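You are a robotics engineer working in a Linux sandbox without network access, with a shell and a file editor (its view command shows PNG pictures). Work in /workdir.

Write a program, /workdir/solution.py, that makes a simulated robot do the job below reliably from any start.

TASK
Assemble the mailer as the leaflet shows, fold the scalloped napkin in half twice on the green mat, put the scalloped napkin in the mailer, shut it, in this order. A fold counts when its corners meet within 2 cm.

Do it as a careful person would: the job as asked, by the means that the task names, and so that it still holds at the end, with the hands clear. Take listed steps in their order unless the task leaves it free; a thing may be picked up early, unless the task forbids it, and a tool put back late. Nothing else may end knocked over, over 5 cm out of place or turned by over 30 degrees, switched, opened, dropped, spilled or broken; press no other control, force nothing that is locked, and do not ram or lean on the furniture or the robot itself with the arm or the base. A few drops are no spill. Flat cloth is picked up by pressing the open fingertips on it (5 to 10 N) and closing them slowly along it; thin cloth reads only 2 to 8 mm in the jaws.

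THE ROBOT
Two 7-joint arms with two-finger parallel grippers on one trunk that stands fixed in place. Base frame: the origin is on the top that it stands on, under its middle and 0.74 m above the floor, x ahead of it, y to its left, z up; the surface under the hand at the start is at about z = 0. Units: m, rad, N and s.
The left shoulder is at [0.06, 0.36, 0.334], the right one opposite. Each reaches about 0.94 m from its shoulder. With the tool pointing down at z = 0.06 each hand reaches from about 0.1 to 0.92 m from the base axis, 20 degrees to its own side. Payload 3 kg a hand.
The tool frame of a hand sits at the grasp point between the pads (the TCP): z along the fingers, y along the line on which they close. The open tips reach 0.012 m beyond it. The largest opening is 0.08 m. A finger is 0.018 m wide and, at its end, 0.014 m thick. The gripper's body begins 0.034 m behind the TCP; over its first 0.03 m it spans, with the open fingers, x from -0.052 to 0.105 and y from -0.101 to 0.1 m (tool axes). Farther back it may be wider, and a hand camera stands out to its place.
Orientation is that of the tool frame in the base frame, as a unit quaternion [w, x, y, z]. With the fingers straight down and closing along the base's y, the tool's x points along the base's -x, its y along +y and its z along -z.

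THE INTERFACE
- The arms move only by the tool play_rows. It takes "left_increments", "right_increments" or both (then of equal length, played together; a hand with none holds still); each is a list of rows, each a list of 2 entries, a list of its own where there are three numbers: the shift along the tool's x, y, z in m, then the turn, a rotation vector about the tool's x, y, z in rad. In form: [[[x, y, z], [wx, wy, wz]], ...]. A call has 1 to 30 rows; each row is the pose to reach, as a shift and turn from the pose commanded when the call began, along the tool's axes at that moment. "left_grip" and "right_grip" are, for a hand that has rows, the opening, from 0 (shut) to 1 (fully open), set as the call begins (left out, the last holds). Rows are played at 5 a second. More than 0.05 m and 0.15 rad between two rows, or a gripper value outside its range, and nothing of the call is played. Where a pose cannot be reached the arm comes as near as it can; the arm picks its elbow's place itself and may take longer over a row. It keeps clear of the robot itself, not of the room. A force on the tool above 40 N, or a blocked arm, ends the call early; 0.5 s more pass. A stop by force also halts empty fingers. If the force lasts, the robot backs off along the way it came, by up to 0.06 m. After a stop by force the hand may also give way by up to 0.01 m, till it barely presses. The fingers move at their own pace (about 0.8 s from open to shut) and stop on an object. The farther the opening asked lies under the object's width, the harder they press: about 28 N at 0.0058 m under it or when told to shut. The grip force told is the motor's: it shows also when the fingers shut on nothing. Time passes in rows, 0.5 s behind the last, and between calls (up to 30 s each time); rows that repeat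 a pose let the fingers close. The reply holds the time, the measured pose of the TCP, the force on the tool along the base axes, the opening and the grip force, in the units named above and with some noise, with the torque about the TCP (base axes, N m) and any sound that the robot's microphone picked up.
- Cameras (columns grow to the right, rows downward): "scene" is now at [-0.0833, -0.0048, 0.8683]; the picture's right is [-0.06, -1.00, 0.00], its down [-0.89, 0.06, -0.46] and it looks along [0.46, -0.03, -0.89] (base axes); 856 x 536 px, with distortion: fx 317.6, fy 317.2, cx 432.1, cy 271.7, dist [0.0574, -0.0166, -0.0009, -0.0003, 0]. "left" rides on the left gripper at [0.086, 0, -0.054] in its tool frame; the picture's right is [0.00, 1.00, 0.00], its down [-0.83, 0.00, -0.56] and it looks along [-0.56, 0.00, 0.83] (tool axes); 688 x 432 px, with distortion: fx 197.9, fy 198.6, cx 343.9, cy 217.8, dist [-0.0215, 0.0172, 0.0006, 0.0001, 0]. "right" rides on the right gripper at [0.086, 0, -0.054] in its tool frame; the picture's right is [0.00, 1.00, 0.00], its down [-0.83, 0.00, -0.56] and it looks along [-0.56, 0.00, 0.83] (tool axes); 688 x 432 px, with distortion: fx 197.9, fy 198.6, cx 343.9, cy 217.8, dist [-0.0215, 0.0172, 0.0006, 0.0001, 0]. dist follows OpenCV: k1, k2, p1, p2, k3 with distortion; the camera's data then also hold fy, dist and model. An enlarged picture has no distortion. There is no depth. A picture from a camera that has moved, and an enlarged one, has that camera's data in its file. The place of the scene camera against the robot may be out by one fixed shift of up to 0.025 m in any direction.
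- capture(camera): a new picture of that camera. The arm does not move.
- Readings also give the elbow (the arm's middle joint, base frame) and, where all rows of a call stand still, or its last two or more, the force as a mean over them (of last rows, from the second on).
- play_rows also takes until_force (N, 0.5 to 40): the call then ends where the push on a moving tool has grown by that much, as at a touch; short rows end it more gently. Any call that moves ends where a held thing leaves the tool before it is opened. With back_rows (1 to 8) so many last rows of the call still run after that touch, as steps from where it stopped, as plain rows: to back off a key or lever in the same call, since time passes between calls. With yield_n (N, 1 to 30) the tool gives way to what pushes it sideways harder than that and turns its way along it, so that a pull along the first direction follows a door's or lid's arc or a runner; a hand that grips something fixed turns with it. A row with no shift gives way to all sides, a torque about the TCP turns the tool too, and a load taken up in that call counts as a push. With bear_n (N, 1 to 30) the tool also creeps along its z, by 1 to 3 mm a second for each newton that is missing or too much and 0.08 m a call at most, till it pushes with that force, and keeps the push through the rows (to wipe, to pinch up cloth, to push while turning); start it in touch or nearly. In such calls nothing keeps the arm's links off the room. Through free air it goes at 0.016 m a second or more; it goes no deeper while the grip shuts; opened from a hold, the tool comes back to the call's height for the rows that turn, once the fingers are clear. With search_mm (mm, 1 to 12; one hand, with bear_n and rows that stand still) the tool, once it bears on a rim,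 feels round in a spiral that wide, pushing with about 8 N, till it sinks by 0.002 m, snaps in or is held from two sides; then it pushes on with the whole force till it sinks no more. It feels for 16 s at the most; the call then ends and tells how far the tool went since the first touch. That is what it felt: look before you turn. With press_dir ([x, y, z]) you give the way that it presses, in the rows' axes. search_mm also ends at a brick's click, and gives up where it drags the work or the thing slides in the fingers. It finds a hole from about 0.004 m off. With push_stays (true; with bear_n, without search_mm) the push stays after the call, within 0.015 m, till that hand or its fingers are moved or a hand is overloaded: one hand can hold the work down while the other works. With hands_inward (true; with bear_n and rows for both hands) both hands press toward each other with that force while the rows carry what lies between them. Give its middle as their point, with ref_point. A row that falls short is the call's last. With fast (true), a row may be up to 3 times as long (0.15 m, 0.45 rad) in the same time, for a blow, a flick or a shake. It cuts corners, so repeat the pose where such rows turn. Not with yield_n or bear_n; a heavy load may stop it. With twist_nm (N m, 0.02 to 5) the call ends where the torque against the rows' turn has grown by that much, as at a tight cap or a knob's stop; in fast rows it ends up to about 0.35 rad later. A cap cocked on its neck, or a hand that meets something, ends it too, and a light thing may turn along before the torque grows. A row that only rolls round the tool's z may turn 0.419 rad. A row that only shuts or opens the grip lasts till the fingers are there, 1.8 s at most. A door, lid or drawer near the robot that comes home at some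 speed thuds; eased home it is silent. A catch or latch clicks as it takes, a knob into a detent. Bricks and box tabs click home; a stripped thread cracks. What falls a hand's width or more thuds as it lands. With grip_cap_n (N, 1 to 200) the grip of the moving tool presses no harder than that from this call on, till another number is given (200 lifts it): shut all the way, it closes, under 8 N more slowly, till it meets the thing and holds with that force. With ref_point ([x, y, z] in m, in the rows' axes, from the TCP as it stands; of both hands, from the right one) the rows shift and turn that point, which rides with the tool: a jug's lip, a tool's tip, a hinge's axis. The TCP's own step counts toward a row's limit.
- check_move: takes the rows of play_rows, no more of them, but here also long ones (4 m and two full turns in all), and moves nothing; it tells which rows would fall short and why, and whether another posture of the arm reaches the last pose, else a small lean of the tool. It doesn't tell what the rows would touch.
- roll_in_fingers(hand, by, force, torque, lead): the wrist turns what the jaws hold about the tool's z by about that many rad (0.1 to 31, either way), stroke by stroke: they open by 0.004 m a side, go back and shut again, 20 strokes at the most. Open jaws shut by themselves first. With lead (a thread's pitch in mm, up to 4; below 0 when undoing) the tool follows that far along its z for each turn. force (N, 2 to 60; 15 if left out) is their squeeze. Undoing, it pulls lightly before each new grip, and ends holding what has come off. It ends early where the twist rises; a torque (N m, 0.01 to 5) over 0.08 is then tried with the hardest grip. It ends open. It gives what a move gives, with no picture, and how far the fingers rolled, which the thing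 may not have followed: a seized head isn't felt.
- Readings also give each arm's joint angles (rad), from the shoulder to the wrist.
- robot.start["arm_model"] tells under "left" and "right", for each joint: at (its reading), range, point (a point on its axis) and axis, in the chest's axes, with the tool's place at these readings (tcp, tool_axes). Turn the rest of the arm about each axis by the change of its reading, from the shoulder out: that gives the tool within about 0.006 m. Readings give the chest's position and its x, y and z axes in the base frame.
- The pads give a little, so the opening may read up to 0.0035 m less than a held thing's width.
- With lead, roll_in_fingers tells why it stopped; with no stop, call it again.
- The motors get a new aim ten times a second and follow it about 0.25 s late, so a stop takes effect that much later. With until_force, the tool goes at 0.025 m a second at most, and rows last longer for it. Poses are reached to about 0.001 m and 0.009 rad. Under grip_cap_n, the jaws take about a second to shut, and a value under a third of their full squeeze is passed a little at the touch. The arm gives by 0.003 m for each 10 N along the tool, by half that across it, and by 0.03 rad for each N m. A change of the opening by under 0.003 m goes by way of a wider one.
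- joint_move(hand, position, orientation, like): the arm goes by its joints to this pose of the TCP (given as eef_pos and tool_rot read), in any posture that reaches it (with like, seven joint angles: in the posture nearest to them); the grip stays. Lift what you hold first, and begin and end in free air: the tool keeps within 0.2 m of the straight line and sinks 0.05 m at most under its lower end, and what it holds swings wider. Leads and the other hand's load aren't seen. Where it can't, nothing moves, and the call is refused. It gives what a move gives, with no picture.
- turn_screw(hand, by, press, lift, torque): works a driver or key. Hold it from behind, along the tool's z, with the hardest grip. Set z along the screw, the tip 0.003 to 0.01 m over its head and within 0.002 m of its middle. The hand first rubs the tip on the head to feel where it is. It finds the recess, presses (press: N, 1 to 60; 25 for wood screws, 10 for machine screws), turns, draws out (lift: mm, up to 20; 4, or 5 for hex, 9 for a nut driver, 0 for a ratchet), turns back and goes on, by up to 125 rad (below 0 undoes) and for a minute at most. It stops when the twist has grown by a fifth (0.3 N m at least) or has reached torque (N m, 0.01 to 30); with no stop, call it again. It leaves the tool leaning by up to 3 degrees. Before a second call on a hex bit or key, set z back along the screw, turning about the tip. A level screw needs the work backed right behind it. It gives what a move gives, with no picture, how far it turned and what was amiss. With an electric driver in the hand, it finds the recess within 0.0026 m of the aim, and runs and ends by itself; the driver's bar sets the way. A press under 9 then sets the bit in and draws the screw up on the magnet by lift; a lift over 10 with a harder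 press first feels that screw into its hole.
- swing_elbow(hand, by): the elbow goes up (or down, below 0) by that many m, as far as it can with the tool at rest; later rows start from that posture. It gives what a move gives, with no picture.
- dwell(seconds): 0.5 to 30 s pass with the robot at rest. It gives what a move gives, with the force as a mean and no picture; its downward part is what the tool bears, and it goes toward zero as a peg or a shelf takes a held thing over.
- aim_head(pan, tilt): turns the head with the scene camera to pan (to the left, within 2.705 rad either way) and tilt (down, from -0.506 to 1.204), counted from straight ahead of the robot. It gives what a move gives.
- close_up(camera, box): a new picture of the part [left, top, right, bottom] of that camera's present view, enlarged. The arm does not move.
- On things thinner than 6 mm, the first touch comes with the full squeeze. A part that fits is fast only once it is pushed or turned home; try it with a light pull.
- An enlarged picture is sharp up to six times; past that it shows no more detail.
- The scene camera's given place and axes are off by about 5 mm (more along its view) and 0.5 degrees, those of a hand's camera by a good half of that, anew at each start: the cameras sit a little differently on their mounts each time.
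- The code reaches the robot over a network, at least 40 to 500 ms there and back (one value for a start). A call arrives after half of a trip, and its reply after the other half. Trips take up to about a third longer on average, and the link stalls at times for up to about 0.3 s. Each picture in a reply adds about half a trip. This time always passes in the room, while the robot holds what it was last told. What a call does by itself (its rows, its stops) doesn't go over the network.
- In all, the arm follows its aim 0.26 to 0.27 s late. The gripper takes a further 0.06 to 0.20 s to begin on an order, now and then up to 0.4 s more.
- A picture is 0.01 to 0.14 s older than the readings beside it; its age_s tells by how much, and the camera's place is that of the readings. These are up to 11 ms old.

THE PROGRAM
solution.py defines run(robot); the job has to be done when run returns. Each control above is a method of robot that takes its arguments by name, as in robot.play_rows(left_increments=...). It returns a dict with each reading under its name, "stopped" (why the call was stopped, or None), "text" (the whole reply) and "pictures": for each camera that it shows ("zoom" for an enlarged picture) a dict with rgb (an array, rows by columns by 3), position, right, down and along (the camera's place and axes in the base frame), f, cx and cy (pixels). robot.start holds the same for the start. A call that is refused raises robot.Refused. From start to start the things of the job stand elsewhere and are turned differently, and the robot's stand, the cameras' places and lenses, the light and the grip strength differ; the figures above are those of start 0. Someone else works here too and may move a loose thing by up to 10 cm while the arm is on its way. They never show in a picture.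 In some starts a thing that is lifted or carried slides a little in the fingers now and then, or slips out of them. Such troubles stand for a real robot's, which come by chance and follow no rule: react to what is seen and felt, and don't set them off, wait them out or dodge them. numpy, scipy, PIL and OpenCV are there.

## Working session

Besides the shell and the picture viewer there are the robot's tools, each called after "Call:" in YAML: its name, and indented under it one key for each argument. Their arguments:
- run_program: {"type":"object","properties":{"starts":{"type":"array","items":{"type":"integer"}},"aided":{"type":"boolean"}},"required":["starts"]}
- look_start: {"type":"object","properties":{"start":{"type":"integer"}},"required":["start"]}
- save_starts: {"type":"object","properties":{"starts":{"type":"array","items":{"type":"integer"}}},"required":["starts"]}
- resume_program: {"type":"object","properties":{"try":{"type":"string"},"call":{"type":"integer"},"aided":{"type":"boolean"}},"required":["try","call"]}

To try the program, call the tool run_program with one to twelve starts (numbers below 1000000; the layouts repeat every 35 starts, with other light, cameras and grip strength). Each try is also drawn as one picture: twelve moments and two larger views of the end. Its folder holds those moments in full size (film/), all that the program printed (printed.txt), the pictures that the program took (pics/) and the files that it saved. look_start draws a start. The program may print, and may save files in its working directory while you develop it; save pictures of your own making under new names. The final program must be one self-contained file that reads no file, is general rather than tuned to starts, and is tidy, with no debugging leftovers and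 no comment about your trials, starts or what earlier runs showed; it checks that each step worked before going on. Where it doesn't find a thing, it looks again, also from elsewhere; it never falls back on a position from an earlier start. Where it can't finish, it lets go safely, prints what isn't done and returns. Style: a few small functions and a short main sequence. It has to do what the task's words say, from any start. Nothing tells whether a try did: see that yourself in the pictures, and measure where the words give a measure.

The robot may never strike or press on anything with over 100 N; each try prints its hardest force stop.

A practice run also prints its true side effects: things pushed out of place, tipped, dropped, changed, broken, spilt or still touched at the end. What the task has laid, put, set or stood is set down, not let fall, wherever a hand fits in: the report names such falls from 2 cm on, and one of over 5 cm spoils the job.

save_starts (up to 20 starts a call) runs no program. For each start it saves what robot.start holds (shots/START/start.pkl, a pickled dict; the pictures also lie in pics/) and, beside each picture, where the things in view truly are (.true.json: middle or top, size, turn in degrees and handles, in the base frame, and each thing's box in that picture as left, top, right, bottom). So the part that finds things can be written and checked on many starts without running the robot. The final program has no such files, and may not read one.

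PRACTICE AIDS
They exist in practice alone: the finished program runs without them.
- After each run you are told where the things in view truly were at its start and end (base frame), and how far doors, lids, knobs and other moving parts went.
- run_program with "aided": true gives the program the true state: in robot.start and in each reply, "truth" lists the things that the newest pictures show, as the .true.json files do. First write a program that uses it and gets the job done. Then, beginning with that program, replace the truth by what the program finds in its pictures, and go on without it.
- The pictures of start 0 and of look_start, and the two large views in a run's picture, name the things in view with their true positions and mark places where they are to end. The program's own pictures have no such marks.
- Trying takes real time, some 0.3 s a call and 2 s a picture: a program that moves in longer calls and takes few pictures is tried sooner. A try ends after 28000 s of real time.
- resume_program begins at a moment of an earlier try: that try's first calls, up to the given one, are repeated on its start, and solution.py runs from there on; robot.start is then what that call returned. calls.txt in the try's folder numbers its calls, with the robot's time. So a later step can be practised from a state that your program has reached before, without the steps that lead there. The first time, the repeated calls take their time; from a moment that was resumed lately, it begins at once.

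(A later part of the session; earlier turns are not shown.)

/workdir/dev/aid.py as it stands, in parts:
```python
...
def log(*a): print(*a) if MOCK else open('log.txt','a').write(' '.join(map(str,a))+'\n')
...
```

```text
truly, at the end (base frame, m): mailer middle [0.345, -0.208, 0.002], turned -91.0 degrees; green mat top [0.37, 0.08, 0.003], turned -90.0 degrees; mailer inside top [0.349, -0.208, 0.003], turned -91.0 degrees; round seal middle [0.437, 0.375, 0.05], turned -90.0 degrees; seal block middle [0.465, 0.375, 0.025], turned -90.0 degrees; mailer right wall top middle [0.344, -0.303, 0.05], turned to 79.4 degrees (shut 90.0, open 0.0); teal hemmed napkin middle [0.294, 0.386, 0.002], its own corners [[0.229, 0.443, 0.001], [0.228, 0.438, 0.002], [0.233, 0.439, 0.003], [0.234, 0.441, 0.003]], 27% lying open; mailer right outer wall middle [0.344, -0.306, 0.026], turned to 89.5 degrees (shut 90.0, open 0.0); mailer right inner wall middle [0.344, -0.299, 0.027], turned to 99.6 degrees (shut 90.0, open 0.0); mailer right lid wing middle [0.339, -0.295, 0.03], turned to 88.6 degrees (shut 90.0, open 0.0); mailer right front ear middle [0.294, -0.302, 0.028], turned to 89.9 degrees (shut 90.0, open 0.0); purple hemmed napkin middle [0.454, 0.531, 0.002], its own corners [[0.391, 0.591, 0.001], [0.39, 0.585, 0.002], [0.395, 0.586, 0.003], [0.396, 0.588, 0.003]], 27% lying open; green hemmed napkin middle [0.289, 0.546, 0.002], its own corners [[0.231, 0.61, 0.001], [0.229, 0.604, 0.002], [0.234, 0.605, 0.003], [0.235, 0.607, 0.003]], 27% lying open; mailer lid middle [0.345, -0.208, 0.047], turned to 89.9 degrees (shut 90.0, open 0.0); mailer back wall middle [0.431, -0.209, 0.026], turned to 91.5 degrees (shut 90.0, open 0.0); mailer leaflet middle [0.632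, 0.11, 0.133], turned -92.0 degrees
truly, parts that move: mailer right outer wall turns from 90 (shut) to 0 (open) degrees: 0 at the start, -1 to 91.5 on the way, 89.5 at the end; mailer right wall top turns from 90 (shut) to 0 (open) degrees: 0 at the start, -0.2 to 98.5 on the way, 79.4 at the end; mailer right inner wall turns from 90 (shut) to 0 (open) degrees: 0 at the start, 0 to 109.3 on the way, 99.6 at the end; mailer right back ear turns from 90 (shut) to 0 (open) degrees: -0 at the start, -5.2 to 156.5 on the way, 89.7 at the end; mailer back wall turns from 90 (shut) to 0 (open) degrees: -0 at the start, -0 to 138 on the way, 91.5 at the end; mailer right front ear turns from 90 (shut) to 0 (open) degrees: -0 at the start, -0 to 157.5 on the way, 89.9 at the end; mailer front wall turns from 90 (shut) to 0 (open) degrees: 0 at the start, -0.1 to 101.3 on the way, 84.9 at the end; mailer left outer wall turns from 90 (shut) to 0 (open) degrees: 0 at the start, 0 to 94.3 on the way, 89.5 at the end
mat err [1. 1.] leaflet [-10.   5.] skew [  8.628 -10.391  16.644] 31s
raise_front_[51] raise_back_w[92] crease_back_[137] fold_ears[179] fold_ears[221] close_side[246] close_side[293] fold_wing[327] fold_wing[357] fold_tuck[380] 
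#409 size[249,248] spread[2,0] lag-4 yaw2  span 349 c0 rw1.7 lw1.7 #451 size[115,251] spread[2,4] lag-3 yaw-0  span 251 c0 rw2.9 #474 R [[81,-127,18],[99,-133,4],[92,-141,5],[91,-133,10]] span 24
#491 size[126,136] spread[8,2] lag1 yaw-5 [[-4,8],[5,7],[-1,-3],[-2,5]] span 11 #493 size[126,135] spread[9,-3] lag-2 yaw-4 [[-3,9],[6,8],[0,-2],[-1,6]] span 11 c0 rw3.8 white 0.66 of 1.00 #525 packed [[184,-484,10],[188,-492,4],[178,-495,6],[185,-485,6]] span 13
MISS shut_lid[549]  1093s
stops

start 162: the program ran to its end; ended at 1251 s after 631 calls; force stops 0; side effects: none; picture: runs/073_start162/film.png
truly, at the start (base frame, m): mailer middle [0.241, -0.179, 0.002], turned -144.0 degrees; scalloped napkin middle [0.366, 0.279, 0.003], its own corners [[0.237, 0.401, 0.004], [0.243, 0.156, 0.004], [0.49, 0.161, 0.004], [0.484, 0.405, 0.004]], 100% lying open; green mat top [0.37, 0.28, 0.003], turned -90.0 degrees; mailer inside top [0.244, -0.182, 0.003], turned -144.0 degrees; mailer leaflet middle [0.637, 0.284, 0.133], turned -89.0 degrees; round seal middle [0.437, 0.575, 0.05], turned -90.0 degrees; seal block middle [0.465, 0.575, 0.025], turned -90.0 degrees; mailer left back ear middle [0.414, -0.188, 0.002], turned to 0.0 degrees (shut 90.0, open 0.0); mailer left inner wall middle [0.384, -0.075, 0.002], turned to 0.0 degrees (shut 90.0, open 0.0); mailer left wall top middle [0.362, -0.091, 0.002], turned to 0.0 degrees (shut 90.0, open 0.0); mailer left outer wall middle [0.34, -0.107, 0.002], turned to 0.0 degrees (shut 90.0, open 0.0); mailer left lid wing middle [0.458, -0.299, 0.002], turned to 0.0 degrees (shut 90.0, open 0.0); mailer left front ear middle [0.285, -0.012, 0.002], turned to -0.0 degrees (shut 90.0, open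 0.0); teal hemmed napkin middle [0.294, 0.586, 0.002], its own corners [[0.229, 0.643, 0.001], [0.228, 0.638, 0.002], [0.233, 0.639, 0.003], [0.234, 0.641, 0.003]], 27% lying open; mailer back wall middle [0.306, -0.268, 0.002], turned to -0.0 degrees (shut 90.0, open 0.0); purple hemmed napkin middle [0.454, 0.731, 0.002], its own corners [[0.391, 0.791, 0.001], [0.39, 0.785, 0.002], [0.395, 0.786, 0.003], [0.395, 0.788, 0.003]], 27% lying open
truly, at the end (base frame, m): mailer middle [0.344, -0.105, 0.002], turned -81.0 degrees; green mat top [0.37, 0.28, 0.003], turned -90.0 degrees; mailer inside top [0.348, -0.104, 0.003], turned -81.0 degrees; round seal middle [0.437, 0.575, 0.05], turned -90.0 degrees; seal block middle [0.465, 0.575, 0.025], turned -90.0 degrees; mailer right wall top middle [0.359, -0.199, 0.05], turned to 79.4 degrees (shut 90.0, open 0.0); teal hemmed napkin middle [0.294, 0.586, 0.002], its own corners [[0.229, 0.643, 0.001], [0.228, 0.638, 0.002], [0.233, 0.639, 0.003], [0.234, 0.641, 0.003]], 27% lying open; mailer right outer wall middle [0.36, -0.202, 0.026], turned to 89.5 degrees (shut 90.0, open 0.0); mailer right inner wall middle [0.358, -0.195, 0.027], turned to 99.6 degrees (shut 90.0, open 0.0); mailer right lid wing middle [0.353, -0.192, 0.03], turned to 88.6 degrees (shut 90.0, open 0.0); mailer back wall middle [0.428, -0.091, 0.026], turned to 91.4 degrees (shut 90.0, open 0.0); mailer lid middle [0.344, -0.105, 0.048], turned to 89.8 degrees (shut 90.0, open 0.0); mailer right front ear middle [0.31, -0.207, 0.028], turned to 89.9 degrees (shut 90.0, open 0.0); purple hemmed napkin middle [0.454, 0.731, 0.002], its own corners [[0.391, 0.791, 0.001], [0.39, 0.785, 0.002], [0.395, 0.786, 0.003], [0.395, 0.788, 0.003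]], 27% lying open; green hemmed napkin middle [0.289, 0.746, 0.002], its own corners [[0.231, 0.81, 0.001], [0.229, 0.804, 0.002], [0.234, 0.805, 0.003], [0.235, 0.807, 0.003]], 27% lying open; mailer left wall top middle [0.328, -0.011, 0.05], turned to 79.4 degrees (shut 90.0, open 0.0)
truly, parts that move: mailer left back ear turns from 90 (shut) to 0 (open) degrees: 0 at the start, -1.1 to 160.7 on the way, 89.7 at the end; mailer left inner wall turns from 90 (shut) to 0 (open) degrees: 0 at the start, 0 to 109.9 on the way, 99.6 at the end; mailer left wall top turns from 90 (shut) to 0 (open) degrees: 0 at the start, 0 to 98.6 on the way, 79.4 at the end; mailer left outer wall turns from 90 (shut) to 0 (open) degrees: 0 at the start, 0 to 93.9 on the way, 89.5 at the end; mailer left lid wing turns from 90 (shut) to 0 (open) degrees: 0 at the start, -0.7 to 105.4 on the way, 88.6 at the end; mailer left front ear turns from 90 (shut) to 0 (open) degrees: -0 at the start, -0.2 to 155.3 on the way, 89.9 at the end; mailer back wall turns from 90 (shut) to 0 (open) degrees: -0 at the start, -0 to 137.7 on the way, 91.4 at the end; mailer lid turns from 90 (shut) to 0 (open) degrees: 0 at the start, -0.8 to 89.8 on the way, 89.8 at the end
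mat err [1. 1.] leaflet [-6.  4.] skew [ 0.474 14.669  8.542] 36s
raise_front_[51] raise_back_w[89] crease_back_[135] fold_ears[177] fold_ears[220] close_side[252] close_side[298] fold the wings: a move was stopped: stopped in row 3 (right hand): the arm was blocked (forearm on something outside); the commanded pose is now the measured one
fold_wing[329,350] fold_wing[385] fold_tuck[408] 
#435 size[252,251] spread[5,4] lag-3 yaw2  span 349 c0 rw1.2 lw1.4 #474 size[125,252] spread[11,9] lag-8 yaw1  span 250 c0 lw2.4 #497 R [[89,-129,14],[97,-127,4],[82,-136,5],[87,-132,10]] span 18
#515 size[130,133] spread[4,1] lag-2 yaw-2 [[-6,0],[-1,2],[-15,-7],[-10,-3]] span 17 #520 size[128,131] spread[3,0] lag-0 yaw-3 [[-1,2],[4,5],[-10,-5],[-5,-1]] span 17 c3 r!w3.4 white 0.60 of 1.00 #552 packed [[202,-574,9],[199,-578,4],[191,-575,5],[199,-573,7]] span 12
shut_lid[575]  1249s
stops #336 fold_wing:8 #338 fold_wing:8 #360 fold_wing:8 #537 gather:9

start 166: the program ran to its end; ended at 1026 s after 633 calls; force stops 0; side effects: none; picture: runs/073_start166/film.png
truly, at the start (base frame, m): mailer middle [0.448, -0.249, 0.002], turned 131.0 degrees; scalloped napkin middle [0.316, 0.129, 0.003], its own corners [[0.188, 0.25, 0.004], [0.193, 0.006, 0.004], [0.44, 0.01, 0.004], [0.434, 0.255, 0.004]], 100% lying open; green mat top [0.32, 0.13, 0.003], turned -90.0 degrees; mailer inside top [0.445, -0.251, 0.003], turned 131.0 degrees; mailer leaflet middle [0.593, 0.17, 0.133], turned -88.0 degrees; mailer left outer wall middle [0.529, -0.341, 0.002], turned to 0.0 degrees (shut 90.0, open 0.0); mailer left wall top middle [0.547, -0.361, 0.002], turned to 0.0 degrees (shut 90.0, open 0.0); mailer back wall middle [0.365, -0.322, 0.002], turned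 to -0.0 degrees (shut 90.0, open 0.0); mailer left inner wall middle [0.564, -0.381, 0.002], turned to 0.0 degrees (shut 90.0, open 0.0); mailer left back ear middle [0.454, -0.421, 0.002], turned to 0.0 degrees (shut 90.0, open 0.0); mailer front wall middle [0.531, -0.176, 0.002], turned to 0.0 degrees (shut 90.0, open 0.0); mailer left front ear middle [0.618, -0.277, 0.002], turned to -0.0 degrees (shut 90.0, open 0.0); mailer right outer wall middle [0.367, -0.157, 0.002], turned to 0.0 degrees (shut 90.0, open 0.0); mailer right wall top middle [0.349, -0.136, 0.002], turned to 0.0 degrees (shut 90.0, open 0.0); mailer lid middle [0.283, -0.393, 0.002], turned to 0.0 degrees (shut 90.0, open 0.0); mailer left lid wing middle [0.348, -0.476, 0.002], turned to 0.0 degrees (shut 90.0, open 0.0)
truly, at the end (base frame, m): mailer middle [0.372, -0.16, 0.002], turned -80.0 degrees; green mat top [0.32, 0.13, 0.003], turned -90.0 degrees; mailer inside top [0.376, -0.159, 0.003], turned -80.0 degrees; round seal middle [0.387, 0.425, 0.05], turned -90.0 degrees; seal block middle [0.415, 0.425, 0.025], turned -90.0 degrees; mailer right wall top middle [0.389, -0.253, 0.05], turned to 79.9 degrees (shut 90.0, open 0.0); mailer right outer wall middle [0.39, -0.257, 0.026], turned to 89.5 degrees (shut 90.0, open 0.0); mailer right lid wing middle [0.386, -0.246, 0.03], turned to 88.6 degrees (shut 90.0, open 0.0); mailer right inner wall middle [0.388, -0.25, 0.027], turned to 99.1 degrees (shut 90.0, open 0.0); mailer right front ear middle [0.34, -0.262, 0.028], turned to 89.8 degrees (shut 90.0, open 0.0); teal hemmed napkin middle [0.245, 0.435, 0.002], its own corners [[0.179, 0.493, 0.001], [0.178, 0.488, 0.002], [0.183, 0.488, 0.003], [0.184, 0.491, 0.003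]], 27% lying open; purple hemmed napkin middle [0.405, 0.58, 0.002], its own corners [[0.341, 0.641, 0.001], [0.34, 0.635, 0.002], [0.345, 0.636, 0.003], [0.346, 0.638, 0.003]], 27% lying open; mailer lid middle [0.376, -0.159, 0.048], turned to 93.1 degrees (shut 90.0, open 0.0); green hemmed napkin middle [0.24, 0.596, 0.002], its own corners [[0.181, 0.66, 0.001], [0.179, 0.654, 0.002], [0.184, 0.655, 0.003], [0.185, 0.657, 0.003]], 27% lying open; mailer leaflet middle [0.593, 0.17, 0.133], turned -88.0 degrees; mailer tuck flap middle [0.291, -0.174, 0.026], turned to 85.6 degrees (shut 90.0, open 0.0)
truly, parts that move: mailer left outer wall turns from 90 (shut) to 0 (open) degrees: 0 at the start, 0 to 94 on the way, 89.5 at the end; mailer left wall top turns from 90 (shut) to 0 (open) degrees: 0 at the start, 0 to 97 on the way, 79.5 at the end; mailer back wall turns from 90 (shut) to 0 (open) degrees: -0 at the start, -0 to 133.5 on the way, 87.9 at the end; mailer left inner wall turns from 90 (shut) to 0 (open) degrees: 0 at the start, 0 to 111.1 on the way, 99.6 at the end; mailer left back ear turns from 90 (shut) to 0 (open) degrees: 0 at the start, 0 to 157.4 on the way, 89.7 at the end; mailer front wall turns from 90 (shut) to 0 (open) degrees: 0 at the start, 0 to 103.7 on the way, 84.9 at the end; mailer left front ear turns from 90 (shut) to 0 (open) degrees: -0 at the start, -0 to 155.9 on the way, 89.7 at the end; mailer right outer wall turns from 90 (shut) to 0 (open) degrees: 0 at the start, -0.8 to 91.4 on the way, 89.5 at the end
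mat err [3. 1.] leaflet [-10.   4.] skew [-20.735  13.756  -3.33 ] 28s
raise_front_[71] raise_back_w[109] crease_back_[153] fold_ears[198] fold_ears[240] close_side[265] close_side[310] fold_wing[348] fold_wing[377] fold_tuck[394] 
#435 size[249,248] spread[2,1] lag-3 yaw2  span 348 c0 rw1.3 lw1.4 #481 size[118,253] spread[2,5] lag2 yaw0  span 245 c2 rw2.5 #505 R [[97,-112,24],[101,-124,4],[97,-129,5],[89,-129,15]] span 25
#523 size[125,135] spread[9,0] lag4 yaw-5 [[4,12],[6,5],[3,0],[-4,-2]] span 16 #525 size[126,135] spread[11,-1] lag5 yaw-5 [[5,13],[7,6],[3,1],[-3,-1]] span 16 c1 rw3.6 white 0.60 of 1.00 #559 packed [[181,-527,10],[173,-540,4],[174,-537,5],[168,-535,7]] span 16
shut_lid[583]  1025s
stops
```

```bash
cd /workdir; cat > /tmp/tk.sh <<'E'
awk '/-- shut_lid/{p=1} p' runs/$1/log.txt | grep -v "take_view\|:[0-9]*  $" | sed 's/ w[0-9.]*//g; s/curl_tuck/ct/; s/lower_lid/ll/; s/^#\([0-9]*\) [0-9]*s/\1/' | cut -c1-${2:-110}
E
bash /tmp/tk.sh 073_start145 | head -70; echo; bash /tmp/tk.sh 073_start140 | grep -v " ll:\|both" | head -90
```

```text
-- shut_lid(66, 52) at call 553
554 ll:11  L[0,0,0] hardest press of base, trunk or arm so far: 73 N
555 ll:11  R[1,0,0] hardest press of base, trunk or arm so far: 73 N
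556 ll:11  hardest press of base, trunk or arm so far: 73 N
557 ll:11  R[-1,0,0] hardest press of base, trunk or arm so far: 73 N
558 both:1  M=(401,-188,2,280,0) L=6 rw=86 lw=91 L[-1,7,1] R[1,-8,-1] hardest press of base, trunk or arm so f
559 both:1  M=(402,-188,2,279,0) rw=88 L[0,6,2] R[0,-6,2] hardest press of base, trunk or arm so far: 73 N
560 ll:15  L[-1,6,0] R[1,-6,0] hardest press of base, trunk or arm so far: 73 N
561 both:1  M=(404,-187,4,280,2) L=63 L[-1,6,0] R[2,-7,0] hardest press of base, trunk or arm so far: 73 N
562 both:1  M=(400,-188,2,280,0) lw=87 hardest press of base, trunk or arm so far: 73 N
563 both:1  hardest press of base, trunk or arm so far: 73 N
   look 40 pics 3 err 0.4,-0.2,-0.1 share 0.98 doubt 0.5 moved 1 cpu 0.6   
567 tuck_in:3  R[0,0,0] hardest press of base, trunk or arm so far: 73 N
568 tuck_in:3  B=89 hardest press of base, trunk or arm so far: 73 N
569 tuck_in:3  R[0,0,-1] hardest press of base, trunk or arm so far: 73 N
570 tuck_in:4  hardest press of base, trunk or arm so far: 73 N
571 ct:3  L[0,0,-1] hardest press of base, trunk or arm so far: 73 N
572 ct:3  hardest press of base, trunk or arm so far: 73 N
573 ct:3  L[2,1,0] hardest press of base, trunk or arm so far: 73 N
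574 ct:4  M=(399,-188,2,280,0) L=69 L[1,0,1] hardest press of base, trunk or arm so far: 73 N
575 ct:8  M=(406,-188,2,280,0) L=71 T=96 L[-2,-1,1] R[2,0,0] hardest press of base, trunk or arm so far: 73 N
576 ct:8  M=(405,-188,2,280,0) T=99 L[-2,-1,2] R[1,1,0] hardest press of base, trunk or arm so far: 73 N
577 ct:8  M=(404,-187,2,280,0) T=102 L[-1,-1,2] hardest press of base, trunk or arm so far: 73 N
578 ct:8  M=(402,-187,2,280,0) T=108 L[-2,0,1] hardest press of base, trunk or arm so far: 73 N
579 ct:8  M=(398,-188,2,280,0) L=69 T=118 L[-1,-1,0] hardest press of base, trunk or arm so far: 73 N
580 ct:9  M=(402,-187,2,280,0) L=81 T=112 L[1,0,2] hardest press of base, trunk or arm so far: 73 N
581 ct:11  M=(376,-192,2,281,0) L=74 T=66 hardest press of base, trunk or arm so far: 73 N
582 ct:12  M=(378,-192,2,281,0) L=86 T=54 hardest press of base, trunk or arm so far: 73 N
   look 41 pics 3 err 0.1,-0.3,-0.0 share 0.96 doubt 0.7 moved 22 cpu 0.5   
586 lift_lid:3  L[-2,-1,1] hardest press of base, trunk or arm so far: 73 N
587 lift_lid:4  hardest press of base, trunk or arm so far: 73 N
588 lift_lid:5  M=(395,-189,2,281,0) L=79 T=58 hardest press of base, trunk or arm so far: 73 N
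   look 42 pics 3 err -0.7,-0.1,-0.1 share 0.96 doubt 0.7 moved 18 cpu 0.5   
592 lift_lid:3  L[0,0,0] hardest press of base, trunk or arm so far: 73 N
593 lift_lid:4  hardest press of base, trunk or arm so far: 73 N
594 lift_lid:5  M=(404,-186,2,280,0) L=75 T=66 hardest press of base, trunk or arm so far: 73 N
   look 43 pics 3 err 0.3,0.4,0.0 share 0.97 doubt 0.6 moved 10 cpu 0.5   
598 ct:3  L[-1,0,0] gap24 | hardest press of base, trunk or arm so far: 73 N
599 ct:4  hardest press of base, trunk or arm so far: 73 N
600 ct:8  M=(405,-187,2,280,0) T=105 L[-4,-1,1] R[3,0,0] hardest press of base, trunk or arm so far: 73 N
601 ct:8  M=(405,-186,2,280,0) T=111 L[-1,0,0] hardest press of base, trunk or arm so far: 73 N
602 ct:8  M=(402,-186,2,280,0) T=117 L[0,0,1] hardest press of base, trunk or arm so far: 73 N
603 ct:8  M=(399,-187,2,280,0) T=124 L[-1,0,2] hardest press of base, trunk or arm so far: 73 N
604 ct:8  M=(397,-187,2,281,0) L=73 T=127 L[0,0,4] hardest press of base, trunk or arm so far: 73 N
605 ct:9  M=(398,-188,2,281,0) L=79 L[-2,0,6] hardest press of base, trunk or arm so far: 73 N
606 ct:11  M=(345,-198,2,281,0) L=59 T=124 rw=86 L[2,0,3] hardest press of base, trunk or arm so far: 73 N
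607 ct:12  M=(356,-195,2,281,0) B=85 L=68 T=76 hardest press of base, trunk or arm so far: 73 N
   look 44 pics 3 err -0.0,0.9,-0.2 share 0.93 doubt 0.9 moved 49 cpu 1.5   
611 ct:3  T=74 L[0,0,1] hardest press of base, trunk or arm so far: 73 N
612 ct:4  M=(355,-196,2,281,0) L=74 hardest press of base, trunk or arm so far: 73 N
613 ct:8  M=(372,-193,2,281,0) L=77 rw=88 L[-1,-1,1] hardest press of base, trunk or arm so far: 73 N
614 ct:8  M=(372,-192,2,281,0) L[0,0,0] hardest press of base, trunk or arm so far: 73 N
615 ct:8  M=(373,-192,2,281,0) L[0,1,0] hardest press of base, trunk or arm so far: 73 N
616 ct:8  L[0,0,0] hardest press of base, trunk or arm so far: 73 N
617 ct:8  L[0,0,0] hardest press of base, trunk or arm so far: 73 N
618 ct:9  M=(372,-192,2,281,0) L=86 T=66 L[-1,0,3] hardest press of base, trunk or arm so far: 73 N
619 ct:11  M=(367,-193,2,280,0) hardest press of base, trunk or arm so far: 73 N
620 ct:12  M=(368,-193,2,281,0) L=88 T=57 hardest press of base, trunk or arm so far: 73 N
   look 45 pics 3 err -0.5,0.4,0.1 share 0.93 doubt 1.1 moved 11 cpu 0.5   
624 back_off:3  L[0,0,-1] R[0,0,0] hardest press of base, trunk or arm so far: 73 N
625 back_off:4  hardest press of base, trunk or arm so far: 73 N
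   look 46 pics 3 err -0.5,-0.1,0.2 share 0.95 doubt 0.7 moved 1 cpu 0.1   
629 stand_clear:11  hardest press of base, trunk or arm so far: 73 N
630 stand_clear:11  hardest press of base, trunk or arm so far: 73 N
631 stand_clear:11  hardest press of base, trunk or arm so far: 73 N
632 stand_clear:11  hardest press of base, trunk or arm so far: 73 N
   look 47 pics 3 err 0.3,0.6,-0.5 share 0.96 doubt 0.6 moved 1 cpu 0.5   

-- shut_lid(66, 52) at call 556
     route spare right -0.011 ll [ 0.508 -0.364  0.185]
   look 41 pics 3 err 0.6,1.1,0.3 share 0.93 doubt 0.5 moved 42 cpu 1.7   
   look 42 pics 3 err 0.5,1.2,0.3 share 0.94 doubt 0.5 moved 1 cpu 0.1   
== shut_lid (66, 52) [-0.087  0.029  0.082] ('left', -1) [(0.4, -0.32, 280)]
   look 43 pics 3 err 0.3,1.5,0.4 share 0.96 doubt 0.5 moved 1 cpu 0.1   
586 take_front_wall:7  L[0,0,0] 
588 take_front_wall:14  L[0,0,1] 
589 slide_box:1  M=(399,-240,2,280,0) 
   look 44 pics 3 err -0.0,1.2,0.3 share 0.92 doubt 0.6 moved 1 cpu 0.1   
== shut_lid (66, 52) [0.028] None []
594 release:1  L[1,0,0] 
   look 45 pics 3 err -0.4,1.1,0.3 share 0.96 doubt 0.5 moved 1 cpu 0.1   
-- shut_lid(66, 52) at call 601
   look 46 pics 3 err 0.7,0.5,0.1 share 0.98 doubt 0.5 moved 0 cpu 0.7   
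614 tuck_in:3  R[0,2,0] 
616 tuck_in:3  R[-1,0,-1] 
618 ct:3  L[0,0,0] 
620 ct:3  L[0,-1,0] 
621 ct:3  M=(403,-239,2,281,0) L=86 T=52 
   look 47 pics 3 err 0.0,0.8,0.2 share 0.77 doubt 1.1 moved 2 cpu 0.5   
625 lift_lid:3  L[0,0,0] 
627 lift_lid:5  M=(396,-240,2,281,0) L=56 T=62 rw=85 lw=85 
   look 48 pics 3 err -0.2,-0.0,0.3 share 0.85 doubt 0.7 moved 8 cpu 0.5   
631 ct:3  L[1,0,1] 
632 ct:4  M=(393,-240,2,281,0) L=69 rw=87 lw=87 
633 ct:8  M=(404,-237,2,281,0) L=71 T=91 L[-4,-1,2] R[3,1,0] 
634 ct:8  M=(404,-238,2,281,0) T=94 L[-2,0,0] R[2,0,2] 
635 ct:8  M=(403,-238,2,281,0) L[-4,-1,0] R[3,0,0] 
636 ct:8  M=(404,-238,2,281,0) L[-3,-1,1] R[2,1,0] 
637 ct:8  T=98 L[-3,-1,1] R[2,1,0] 
638 ct:9  L=82 T=93 L[-4,0,1] R[3,0,0] 
639 ct:11  M=(402,-238,2,281,0) T=90 
640 ct:12  M=(403,-238,2,281,0) L=87 
   look 49 pics 3 err 0.3,0.0,0.3 share 0.75 doubt 1.2 moved 7 cpu 0.5 {T:(89,100)}  
644 tuck_in:12  L[-1,0,1] 
645 tuck_in:13  M=(403,-239,2,281,0) L=89 T=88 
646 tuck_in:13  M=(403,-240,2,281,0) L=92 rw=89 L[0,1,3] 
647 tuck_in:14  L[1,1,2] 
649 let_up:2  L[1,-1,1] R[0,1,-1] 
   look 50 pics 3 err -0.0,0.8,0.3 share 0.83 doubt 0.8 moved 2 cpu 0.3   
654 stand_clear:11  li=99 lw=89 
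   look 51 pics 3 err 0.1,1.0,0.4 share 0.95 doubt 0.5 moved 1 cpu 0.5   
```

```bash
cd /workdir; for s in 141 142 147 148 149 150 152 155 162 166; do echo "$s $(bash /tmp/tk.sh 073_start$s 200| grep "^[0-9]* ct:[489]\|ct:1[12]\|lift_lid:5" | sed 's/hardest.*//; s/M=(\([0-9]*\),[^)]*)/\1/; s/R\[[^]]*\]//; s/^[0-9]* //; s/[rl]w=[0-9]*//g; s/gap[0-9]*//; s/L\[\(-*[0-9]*\),[^,]*,\(-*[0-9]*\)\]/f\1,\2/' | tr -s ' ' | tr '\n' '|' | sed 's/ |/|/g; s/ct://g')"; done; grep -l "hardest press" runs/07*/log.txt; grep -m1 -B6 -A3 "hardest press" runs/073_start145/log.txt | cut -c1-220;  grep -m1 -B8 -A6 "blocked" runs/073_start162/log.txt | cut -c1-220; grep "hardest" runs/073_start162/log.txt | tail -1 | cut -c1-200; grep "^==" runs/073_start162/log.txt | cut -c1-200
```

```text
141 4 403 L=68 f0,1|8 408 T=102 f-3,1|8 407 T=107 f-1,0|8 404 T=113 f-1,0|8 402 T=122 f0,0|8 400 L=66 T=125 f1,4|9 L=78 f0,4|11 348 L=59 T=121 f0,2|12 372 L=83 T=92|
142 4 371 L=66|8 376 T=100 f-3,2|8 376 T=103 f-3,1|8 375 T=107 f-1,2|8 376 f-2,1|8 375 T=109 f-3,1|9 376 L=78 T=104 f-4,2|11 369 T=93|12 L=85|
147 lift_lid:5 364 L=54 T=63|4 362 L=68|8 373 L=70 T=94 f-3,1|8 372 T=96 f-2,0|8 373 f-2,1|8 f-2,1|8 f-3,0|9 L=81 T=93 f-5,1|11 364 T=91|12 364 L=86|
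148 lift_lid:5 396 L=55 T=63|4 393 L=68|8 406 L=71 T=91 f-4,1|8 405 T=93 f-2,1|8 f-2,0|8 f-3,1|8 f-2,1|9 406 L=82 f-4,2|11 404 T=91|12 405 L=87|
149 4 340 L=69|8 346 T=98 f-4,3|8 345 T=102 f-2,2|8 T=106 f-2,1|8 345 f-1,2|8 T=109 f-2,2|9 346 L=80 T=105 f-3,2|11 338 T=91|12 L=87|
150 4 371 L=66|8 378 L=68 T=99 f-2,1|8 T=103 f-2,1|8 f-2,2|8 378 f-2,1|8 T=105 f-2,1|9 379 L=78 T=103 f-5,2|11 371 T=93|12 L=84|
152 4 367 L=70|8 372 T=97 f-4,3|8 372 T=102 f-3,1|8 371 T=105 f-1,2|8 T=108 f0,1|8 370 T=112 f0,1|9 372 L=81 T=107 f-4,2|11 365 T=90|12 365 L=87|
155 lift_lid:5 345 L=55 T=63|4 343 L=66|8 349 L=68 T=103 f-3,2|8 T=107 f-2,1|8 348 L=66 T=110 f-1,1|8 T=112 f0,2|8 346 T=118 f0,0|9 349 L=78 T=112 f-2,2|11 345 T=93|12 L=84|
162 4 373 L=67|8 379 L=69 T=102 f-3,1|8 379 T=105 f-2,0|8 377 T=111 f-1,1|8 375 L=67 T=118 f0,0|8 372 T=124 f1,2|9 373 L=78 f-1,3|11 320 L=58 T=121 f1,4|12 342 L=82 T=93|lift_lid:5|
166 4 367 L=71|8 375 L=73 T=96 f-4,1|8 T=100 f-2,0|8 f-2,2|8 T=102 f-2,1|8 T=104 f-2,2|9 376 L=82 T=101 f-3,1|11 372 T=89|12 L=88|
runs/073_start145/log.txt
runs/073_start162/log.txt
   look 6 pics 3 err -0.5,-0.2,-0.0 share 0.99 doubt 0.5 moved 0 cpu 0.1   
== blank [0.0] [(0.36, -0.39, 211)] None
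#47 67s approach:11  
#48 68s approach:11  
   look 7 pics 3 err -0.7,-0.3,-0.1 share 0.98 doubt 0.5 moved 1 cpu 0.1   
-- raise_front_wall() at call 51
#52 73s hold_down:1  L[0,-2,1] w0.0 R[1,1,1] w79.7 the right forearm leant on something, up to 73 N | hardest press of base, trunk or arm so far: 73 N | stopped in row 1 (right hand): the arm was block
#53 74s hold_down:1  hardest press of base, trunk or arm so far: 73 N
#54 76s hold_down:1  R[0,0,-1] w79.7 hardest press of base, trunk or arm so far: 73 N
#55 77s hold_down:2  hardest press of base, trunk or arm so far: 73 N
#628 1249s stand_clear:11  hardest press of base, trunk or arm so far: 47 N
== blank [37.0, 1713553.0, 445.0, 1.0, 1.0, 1.0, 1.0] [(0.24, -0.46, 216), (0.34, -0.42, 186)] [[-0.14, -0.14], [-0.14, 0.14]]
== blank [0.0] [(0.34, -0.42, 186)] None
== raise_back_wall () [-0.138  0.04   0.045] ('left', -1) [(0.43, -0.44, 200)]
== raise_back_wall () [0.039] None []
== crease_back_wall ('right', 1, 18) [-0.061  0.04   0.061] ('right', 1) [(0.46, -0.32, 170)]
== crease_back_wall ('right', 1, 18) [0.038] None []
== fold_ears ('right', 1) [-0.045  0.034  0.041] ('right', 1) [(0.46, -0.44, 280)]
== fold_ears ('right', 1) [0.031] None []
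== fold_ears ('left', -1) [-0.027  0.027  0.053] ('left', -1) [(0.46, -0.38, 310)]
== fold_ears ('left', -1) [0.028] None []
== close_side ('left', -1) [0.004 0.04  0.051] ('right', 1) [(0.4, -0.47, 310)]
== close_side ('left', -1) [0.04] None []
== close_side ('right', 1) [0.016 0.04  0.092] ('right', 1) [(0.37, -0.41, 310)]
== close_side ('right', 1) [0.04] None []
== fold_wing ('right', 1, 45) [0.04] None []
== fold_wing ('right', 1, 45) [0.04] None []
== fold_wing ('right', -1, 45) [-0.116  0.04   0.068] ('left', -1) [(0.37, -0.41, 160)]
== fold_wing ('right', -1, 45) [0.04] None []
== fold_tuck ('right', -1, 15, 180) [0.027 0.04  0.113] ('left', 1) [(0.37, -0.47, 150)]
== fold_tuck ('right', -1, 15, 180) [0.04] None []
== clear 0.078 [-0.052  0.04   0.04 ] ('left', 1) [(0.55, -0.5, 240)]
== clear 0.078 [0.04] None []
== shut_lid (62, 45) [-0.204  0.03   0.09 ] ('left', -1) [(0.37, -0.38, 280)]
== shut_lid (62, 45) [0.03] None []
```

```bash
cd /workdir; sed -n 1,330p src/plan.py
```

```text
# ---------------------------------------------------------------- reach and clearance

BACK_WALL, SIDE_WALL = 0.38, 0.83     # from the middle of the mat
MAT = 0.158                           # half its size
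CLEAR, AMPLE = 0.03, 0.04             # room to spare that will do, and past which more is no better
GRIPS = [('left', -1), ('right', 1), ('left', 1), ('right', -1)]     # hand and end of the front wall
STRETCHED = 0.467                     # elbow angle of an arm at its full length


class Arm:
    """Kinematics of one arm, for many postures at once."""

    def __init__(self, start, hand):
        model, chest = start['arm_model'][hand], vec(*start['chest position'])
        self.side = 1 if hand == 'left' else -1
        self.zero = vec(*model['at'])
        self.low, self.high = np.transpose(model['range'])
        self.points = model['point'] + chest
        self.axes = model['axis'] / np.linalg.norm(model['axis'], axis=1, keepdims=True)
        self.tool = shift(*(model['tcp'] + chest))
        self.tool[:3, :3] = Rotation.from_matrix(np.transpose(model['tool_axes'])).as_matrix()
        self.inward = -self.side * np.sign(self.forward(np.array([[0, 0, 0, 1.5, 0, 1.5, 0]]))[2][5, 0, 1])

    def forward(self, q):
        """Tool poses, and a point and the direction of every joint axis."""
        pose, points, axes = np.tile(np.eye(4), (len(q), 1, 1)), [], []
        for point, axis, angle in zip(self.points, self.axes, (q - self.zero).T):
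            points.append(pose[:, :3] @ np.r_[point, 1])
            axes.append(pose[:, :3, :3] @ axis)
            joint = np.tile(np.eye(4), (len(q), 1, 1))
            joint[:, :3, :3] = Rotation.from_rotvec(np.outer(angle, axis)).as_matrix()
            joint[:, :3, 3] = point - joint[:, :3, :3] @ point
            pose = pose @ joint
        return pose @ self.tool, np.array(points), np.array(axes)

    def solve(self, q, goals, rounds=4, upright=False):
        """Postures near `q` that reach the goals, and by how much they miss them.

        `upright` asks for an elbow in the upright plane through shoulder and wrist.
        """
        low, high = self.low + 0.02, self.high - 0.02
        for left in range(rounds, -1, -1):
            pose, points, axes = self.forward(q)
            turn = Rotation.from_matrix(goals[:, :3, :3] @ pose[:, :3, :3].transpose(0, 2, 1)).as_rotvec()
            error = np.c_[goals[:, :3, 3] - pose[:, :3, 3], 0.3 * turn]
            if not left:
                return q, np.linalg.norm(error, axis=1)
            slope = np.concatenate([np.cross(axes, pose[:, :3, 3] - points), 0.3 * axes], 2).transpose(1, 2, 0)
            eased = (slope * np.clip(np.minimum(q - low, high - q) / 0.3, 0.02, 1)[:, None]).transpose(0, 2, 1)
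            inverse = eased @ np.linalg.inv(slope @ eased + 1e-4 * np.eye(6))
            drift = 0.3 * (np.maximum(0, 0.5 - q + low) - np.maximum(0, 0.5 - high + q))
            if upright:
                out = np.cross(UP, points[5] - points[0]) * self.side
                out /= np.linalg.norm(out, axis=1, keepdims=True)
                lever = (np.cross(axes[:3], points[3] - points[:3]) * out).sum(2).T
                drift[:, :3] -= 10 * lever * ((points[3] - points[0]) * out).sum(1)[:, None]
            step = (inverse @ error[..., None] + (left > 2) * (np.eye(7) - inverse @ slope) @ drift[..., None])[..., 0]
            q = np.clip(q + step / np.maximum(1, abs(step).max(1, keepdims=True) / 0.3), low, high)

    def reach(self, goals):
        """Elbow-up postures for the goals, found afresh."""
        wrist = goals[:, :3, 3] - 0.2 * goals[:, :3, 2] - self.points[0]
        q = np.tile([0, 0.3, 0, 2.2, 0, 0.64, 0], (len(goals), 1))
        q[:, 0] = np.arctan2(wrist[:, 1], wrist[:, 0]) * np.sign(self.axes[0, 2])
        pose, _, axes = self.forward(q)
        roll = np.radians(facing_of(goals) - facing_of(pose)) * np.sign(axes[6, :, 2])
        middle = (self.low[6] + self.high[6]) / 2
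        q[:, 6] = (roll - middle + np.pi) % (2 * np.pi) - np.pi + middle
        return self.solve(np.clip(q, self.low + 0.05, self.high - 0.05), goals, 14, True)[0]

    def balls(self, q):
        """The arm as balls (x, y, z, radius): 4 column, 4 upper arm, 13 forearm, 15 hand, 2 fingers."""
        pose, p, a = self.forward(q)
        bulge = p[5] + 0.075 * self.inward * a[5]

        def hand(x, y, z):
            return pose[:, :3] @ (x, y, z, 1)
        links = [(p[0] - 0.22 * UP, p[0], .085, 4), (p[1], p[2], .075, 4),
                 (p[3] - .055 * a[3], p[3] + .055 * a[3], .065, 2), (bulge + .4 * (p[3] - p[5]), bulge, .05, 3),
                 (p[3], p[4], .065, 6), (p[5] - .03 * a[5], p[5] + .03 * a[5], .06, 2),
                 (hand(0, 0, -.25), hand(0, 0, -.12), .052, 4), (hand(.085, 0, -.068),) * 2 + (.022, 1),
                 (hand(-.02, -.075, -.061), hand(-.02, .075, -.061), .027, 5),
                 (hand(.01, -.075, -.061), hand(.01, .075, -.061), .027, 5),
                 (hand(0, -.04, 0), hand(0, .04, 0), .012, 2)]
        return np.stack([np.c_[start + t * (end - start), np.full(len(q), radius)]
                         for start, end, radius, count in links for t in np.linspace(0, 1, count)], 1)


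def facing_of(poses):
    """Direction of the camera side of hands, as it would be if they stood upright."""
    x, z = poses[..., :3, 0], poses[..., :3, 2]
    x = x - x[..., 2:] * (z - UP) / (z[..., 2:] - 1)
    return np.degrees(np.arctan2(x[..., 1], x[..., 0]))


def as_balls(points):
    return np.concatenate([points, np.zeros(points.shape[:-1] + (1,))], -1)


def seen_from(places, balls):
    return np.concatenate([(balls[..., :3] - places[:, None, :3, 3]) @ places[:, :3, :3], balls[..., 3:]], -1)


def apart(a, b):
    """Least gap between two sets of balls, for each of many cases."""
    centres = a[..., :, None, :3].astype('f4') - b[..., None, :, :3].astype('f4')
    gaps = np.sqrt(np.einsum('...i,...i', centres, centres)) - a[..., :, None, 3] - b[..., None, :, 3]
    return gaps.min((-1, -2), initial=1.)


def room_gap(rig, balls):
    x, y, z, radius = np.moveaxis(balls, -1, 0)
    front, end = rig.leaflet
    leaflet = np.linalg.norm(np.maximum(0, [0.93 * (front + 0.4 * z - x), end - y, z - 0.265]), axis=0) + 0.01
    return (np.min([rig.mat[0] + BACK_WALL - x, y - rig.mat[1] + SIDE_WALL - 0.015, leaflet], 0) - radius).min(-1)


def arm_gap(rig, hand, q):
    """How much an arm in the postures `q` has to spare, and its balls."""
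    arm = rig.arms[hand]
    balls = arm.balls(q)
    pole = np.hypot(balls[:, 8:, 0] + 0.05, balls[:, 8:, 1]) - balls[:, 8:, 3] - 0.02
    bend = q[:, 3] - STRETCHED
    return np.min([0.4 * np.minimum(q - arm.low, arm.high - q).min(1) - 0.01, 0.09 * bend * abs(bend) + 0.014,
                   apart(balls[:, 19:], balls[:, :5]) - 0.015, room_gap(rig, balls[:, 8:]), pole.min(1)], 0), balls


def posture(rig, hand):
    return np.array([rig.now[hand + '_joint angles']])


def other(hand):
    return HANDS[hand == 'left']


def raised(arm, q, pose, heights=(0.07, 0.12, 0.18, 0.25, 0.32)):
    """Postures with the hand lifted from `pose` to each of the heights."""
    found = []
    for height in heights:
        q = arm.solve(q, (shift(z=max(0., height - pose[2, 3])) @ pose)[None], 6)[0]
        found.append(q[0])
    return found


def best_route(rig, hand, goal):
    """Postures on the way up, across and down to `goal` that keep clear of things."""
    arm, start = rig.arms[hand], posture(rig, hand)
    end = arm.reach(goal[None])
    ups, downs = raised(arm, start, rig.aim[hand]), raised(arm, end, goal)
    middles = np.array([(up + down) / 2 for up in ups for down in downs])
    poses = arm.forward(middles)[0]
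    detours = [arm.solve(middles, shift(*by) @ poses, 6, upright=True)[0]
               for by in ((0, 0, .1), (.12, 0, 0), (-.12, 0, 0), (0, .12, 0), (0, -.12, 0))]
    ends = [(a, b) for a in arm.forward(np.array(ups))[0] for b in arm.forward(np.array(downs))[0]]
    detours += [arm.solve(middles, np.array([between(*pair, t) for pair in ends]), 14, upright=True)[0]
                for t in (0.3, 0.5, 0.7)]
    routes = np.array([(start[0], ups[i // len(downs)], middle, downs[i % len(downs)], end[0])
                       for some in [middles] + detours for i, middle in enumerate(some)])
    card = as_balls(card_points(rig.box, rig.folds, 0.02))
    neighbour = rig.arms[other(hand)].balls(posture(rig, other(hand)))[0]
    spare, walls, tips = np.ones((4, 4, len(routes))), np.ones(len(routes)), []
    for leg, count in enumerate((2, 8, 8, 3)):
        for t in np.linspace(0, 1, count + 1)[:-1] + 0.5 / count:
            room, balls = arm_gap(rig, hand, (1 - t) * routes[:, leg] + t * routes[:, leg + 1])
            near = apart(balls[:, 8:] if leg in (1, 2) else balls[:, 8:-12], card) + 0.01
            low = balls[:, -12:, 2].min(1) - 0.02 + (leg in (0, 3))
            spare[leg] = np.minimum(spare[leg], [room, near, low, apart(balls[:, 8:], neighbour) + 0.01])
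            walls = np.minimum(walls, room_gap(rig, balls[:, 8:]) + 0.01 * (leg == 0))
            tips.append(balls[:, -1, :3])
    effort = np.linalg.norm(np.diff(tips, axis=0), axis=2).sum(0) + 0.2 * (np.arange(len(routes)) >= len(middles))
    lack = np.maximum(0, CLEAR - spare)
    best = np.argmin(effort + 20 * lack.max((0, 1)) + 10 * lack.sum((0, 1)) + 100 * np.maximum(0, 0.01 - walls))
    if walls[best] < 0 or spare[..., best].min() < -0.04:
        raise Failed('the %s hand has no clear way' % hand)
    rig.spare = spare[..., best].min()  # dev
    return routes[best, [1, 3] if best < len(middles) else [1, 2, 3]]


def travel(rig, hand, goal, grip=None):
    if isinstance(rig, Rehearsal):
        return rig.jump(hand, goal)
    far, turn = gap(shift(z=goal[2, 3] - rig.aim[hand][2, 3]) @ rig.aim[hand], goal)
    if far < 0.03 and turn < 0.2:
        return rig.go(hand, shift(z=max(0., rig.aim[hand][2, 3] - goal[2, 3])) @ goal, goal, grip=grip, speed=0.12)
    postures = best_route(rig, hand, goal)
    rise = max(0., rig.arms[hand].forward(postures)[0][0, 2, 3] - rig.aim[hand][2, 3])
    if rise > 0.01 or grip is not None and abs(grip - rig.width(hand)) > 0.005:
        rig.go(hand, shift(z=rise) @ rig.aim[hand], grip=grip)
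    for q in postures[1:]:
        rig.swing_to(hand, q)
    rig.go(hand, goal, grip=grip)


class Rehearsal(Rig):
    """Stands in for the robot and notes the poses that a step asks for, in the mailer's frame."""

    def __init__(self, rig):
        self.box, self.folds, self.packed = np.eye(4), dict(rig.folds), rig.packed
        self.aim, self.moments, self.holder, self.clicked = {}, [], None, set()
        self.margin, self.clicks = 0., 0

    def call(self, control, **arguments):
        pass

    def settle(self, hand):
        pass

    def width(self, hand):
        return CARD

    def force(self, hand):
        return np.zeros(3)

    def jump(self, hand, goal):
        self.aim[hand] = goal
        self.moments.append((hand, goal, True, dict(self.folds)))

    def move(self, paths, folding=(), **options):
        before = dict(self.folds)
        if 'bear_n' in options:     # the robot does not steer its elbows in such calls
            self.margin = 0.008
        for hand, path in paths.items():
            for part, pose in enumerate(path, 1):
                for name in folding:
                    self.folds[name] = np.interp(part, (0, len(path)), (before.get(name, 0), folding[name]))
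                far, turn = gap(pose, [moment[1] for moment in self.moments if moment[0] == hand][-1])
                if far > 0.04 or turn > 0.3:
                    self.moments.append((hand, pose, False, dict(self.folds)))
            self.aim[hand] = path[-1]


def card_gap(rig, places, folds):
    """How far the card stays from the mat, the room and the right arm's foot, at each of `places`."""
    points = as_balls(card_points(np.eye(4), folds) @ places[:, :3, :3].transpose(0, 2, 1) + places[:, None, :3, 3])
    x, y, z = points[..., 0], points[..., 1], points[..., 2]
    mat = np.maximum(np.maximum(abs(x - rig.mat[0]), abs(y - rig.mat[1])) - MAT - rig.keep_off, z - 0.01)
    mat = np.minimum(mat + CLEAR, 4 * mat + 0.014)
    foot = np.where(z > 0.01, np.maximum(x - 0.15, abs(y + 0.36) - 0.09) + 0.015, x + 0.1)
    return np.minimum(np.minimum(mat, foot).min(1), room_gap(rig, points) + 0.01)


def arms_gap(left, right):
    """How much there is to spare between the arms; their forearms do not go quite where they are expected."""
    return np.min([apart(left[:, 8:], right[:, :19]) - 0.005, apart(left[:, 8:19], right[:, 19:]),
                   apart(left[:, 19:], right[:, 19:]) + 0.025], 0)


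def step_gap(rig, step, places):
    """How much there is to spare when `step` is done with the mailer at each of `places`."""
    trial = Rehearsal(rig)
    step(trial)
    spare, q, balls = {'card': card_gap(rig, places, rig.folds)}, {}, {}

    def note(kind, room):
        spare[kind] = np.minimum(spare.get(kind, 1), room)
    for hand, pose, afresh, folds in trial.moments:
        arm, goals = rig.arms[hand], places @ pose
        q[hand], miss = arm.solve(arm.reach(goals) if afresh else q[hand], goals, 5)
        room, balls[hand] = arm_gap(rig, hand, q[hand])
        note(hand, np.where(miss > 0.004, -miss, room))
        links = np.concatenate([some[:, 8:21] for some in balls.values()], 1)
        note('lid', apart(seen_from(places, links), as_balls(card_points(np.eye(4), folds, 0.1))) + 0.01)
        if len(balls) == 2:
            note('arms', arms_gap(balls['left'], balls['right']) - trial.margin)
    return AMPLE - np.linalg.norm(np.maximum(0, AMPLE - np.array(list(spare.values()))), axis=0)


def card_clearance(rig, paths, folds):
    """`card_gap` along paths that all begin where the mailer is; what is tight there already does not count."""
    room = np.array([card_gap(rig, path, folds) for path in paths])
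    return np.maximum(room, room - min(room[0, 0] - 0.025, 0)) + 0.005


def slide_gap(rig, grip, paths):
    """How much an arm has to spare while it takes the mailer by `grip` along each of the `paths`."""
    trial = Rehearsal(rig)
    take_front_wall(trial, *grip)
    hand, arm, lid = grip[0], rig.arms[grip[0]], as_balls(card_points(np.eye(4), trial.folds, 0.1))
    q = posture(rig, hand) if grip == rig.holder else arm.reach((rig.box @ trial.held)[None])
    q, spare = np.tile(q, (len(paths), 1)), 1
    for places in paths.swapaxes(0, 1):
        q, miss = arm.solve(q, places @ trial.held, 5)
        room, balls = arm_gap(rig, hand, q)
        spare = np.minimum(spare, np.minimum(np.where(miss > 0.004, -miss, room + 0.01),
                                             apart(seen_from(places, balls[:, 8:21]), lid) + 0.025))
    return spare


def bowed_path(start, end, bow):
    return [shift(*4 * t * (1 - t) * vec(*bow)) @ between(start, end, t) for t in np.linspace(0, 1, 13)]


def best_place(rig, ways, yaws):
    """Which of the `ways` of doing a step has most room, and where the mailer should stand for it.

    Returns the way, the grip on the front wall that takes the mailer there (None if it may stay) and its path.
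    """
    here = [step_gap(rig, way, rig.box[None])[0] for way in ways]
    rig.spare = max(here),  # dev
    if max(here) < CLEAR:
        places = np.array([flat(x, rig.mat[1] - y, yaw) for x in np.arange(0.28, 0.56, 0.03)
                           for y in np.arange(0.29, 0.58, 0.03) for yaw in yaws])
        places = places[card_gap(rig, places, rig.folds) > 0.015]
        spare = np.array([step_gap(rig, way, places) for way in ways])
        worth = spare.max(0) - [np.dot(gap(rig.box, place), (0.02, 0.004)) for place in places]
        options = [(i, share, bow) for i in np.argsort(-worth)[:20] if spare[:, i].max() > max(here) + 0.006
                   for share in (1, 0.6, 0.3)[:1 if max(here) > 0 else 3]
                   for bow in ((0, 0), (0, -.05), (.06, -.06), (-.06, -.06), (0, -.12))]
        if options:
            paths = np.array([bowed_path(rig.box, between(rig.box, places[i], share), bow)
                              for i, share, bow in options])
            card = card_clearance(rig, paths, {**rig.folds, 'front': 85}).min(1)
            room = np.minimum([slide_gap(rig, grip, paths) for grip in GRIPS], card)
            score = np.minimum(0.3 * np.minimum(room, AMPLE), 3 * room - 0.054)
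            score += [[0.002 * (grip == rig.holder)] for grip in GRIPS]
            score += [worth[i] - 0.008 * (share < 1) - 0.02 * (1 - share) - 0.02 * np.linalg.norm(bow)
                      for i, share, bow in options]
            grip, option = np.unravel_index(np.argmax(score), score.shape)
            if room[grip, option] > min(max(here), 0.02):
                rig.spare += spare[:, options[option][0]].max(), room[grip, option]  # dev
                return ways[spare[:, options[option][0]].argmax()], GRIPS[grip], list(paths[option, 1:])
    if max(here) < -0.02:
        raise Failed('there is no room for the hands')
    return ways[np.argmax(here)], None, []


def finger_gap(rig, hand, poses):
    """How much there is to spare for an upright hand whose shut fingers stand on the table, and the arm's balls."""
```

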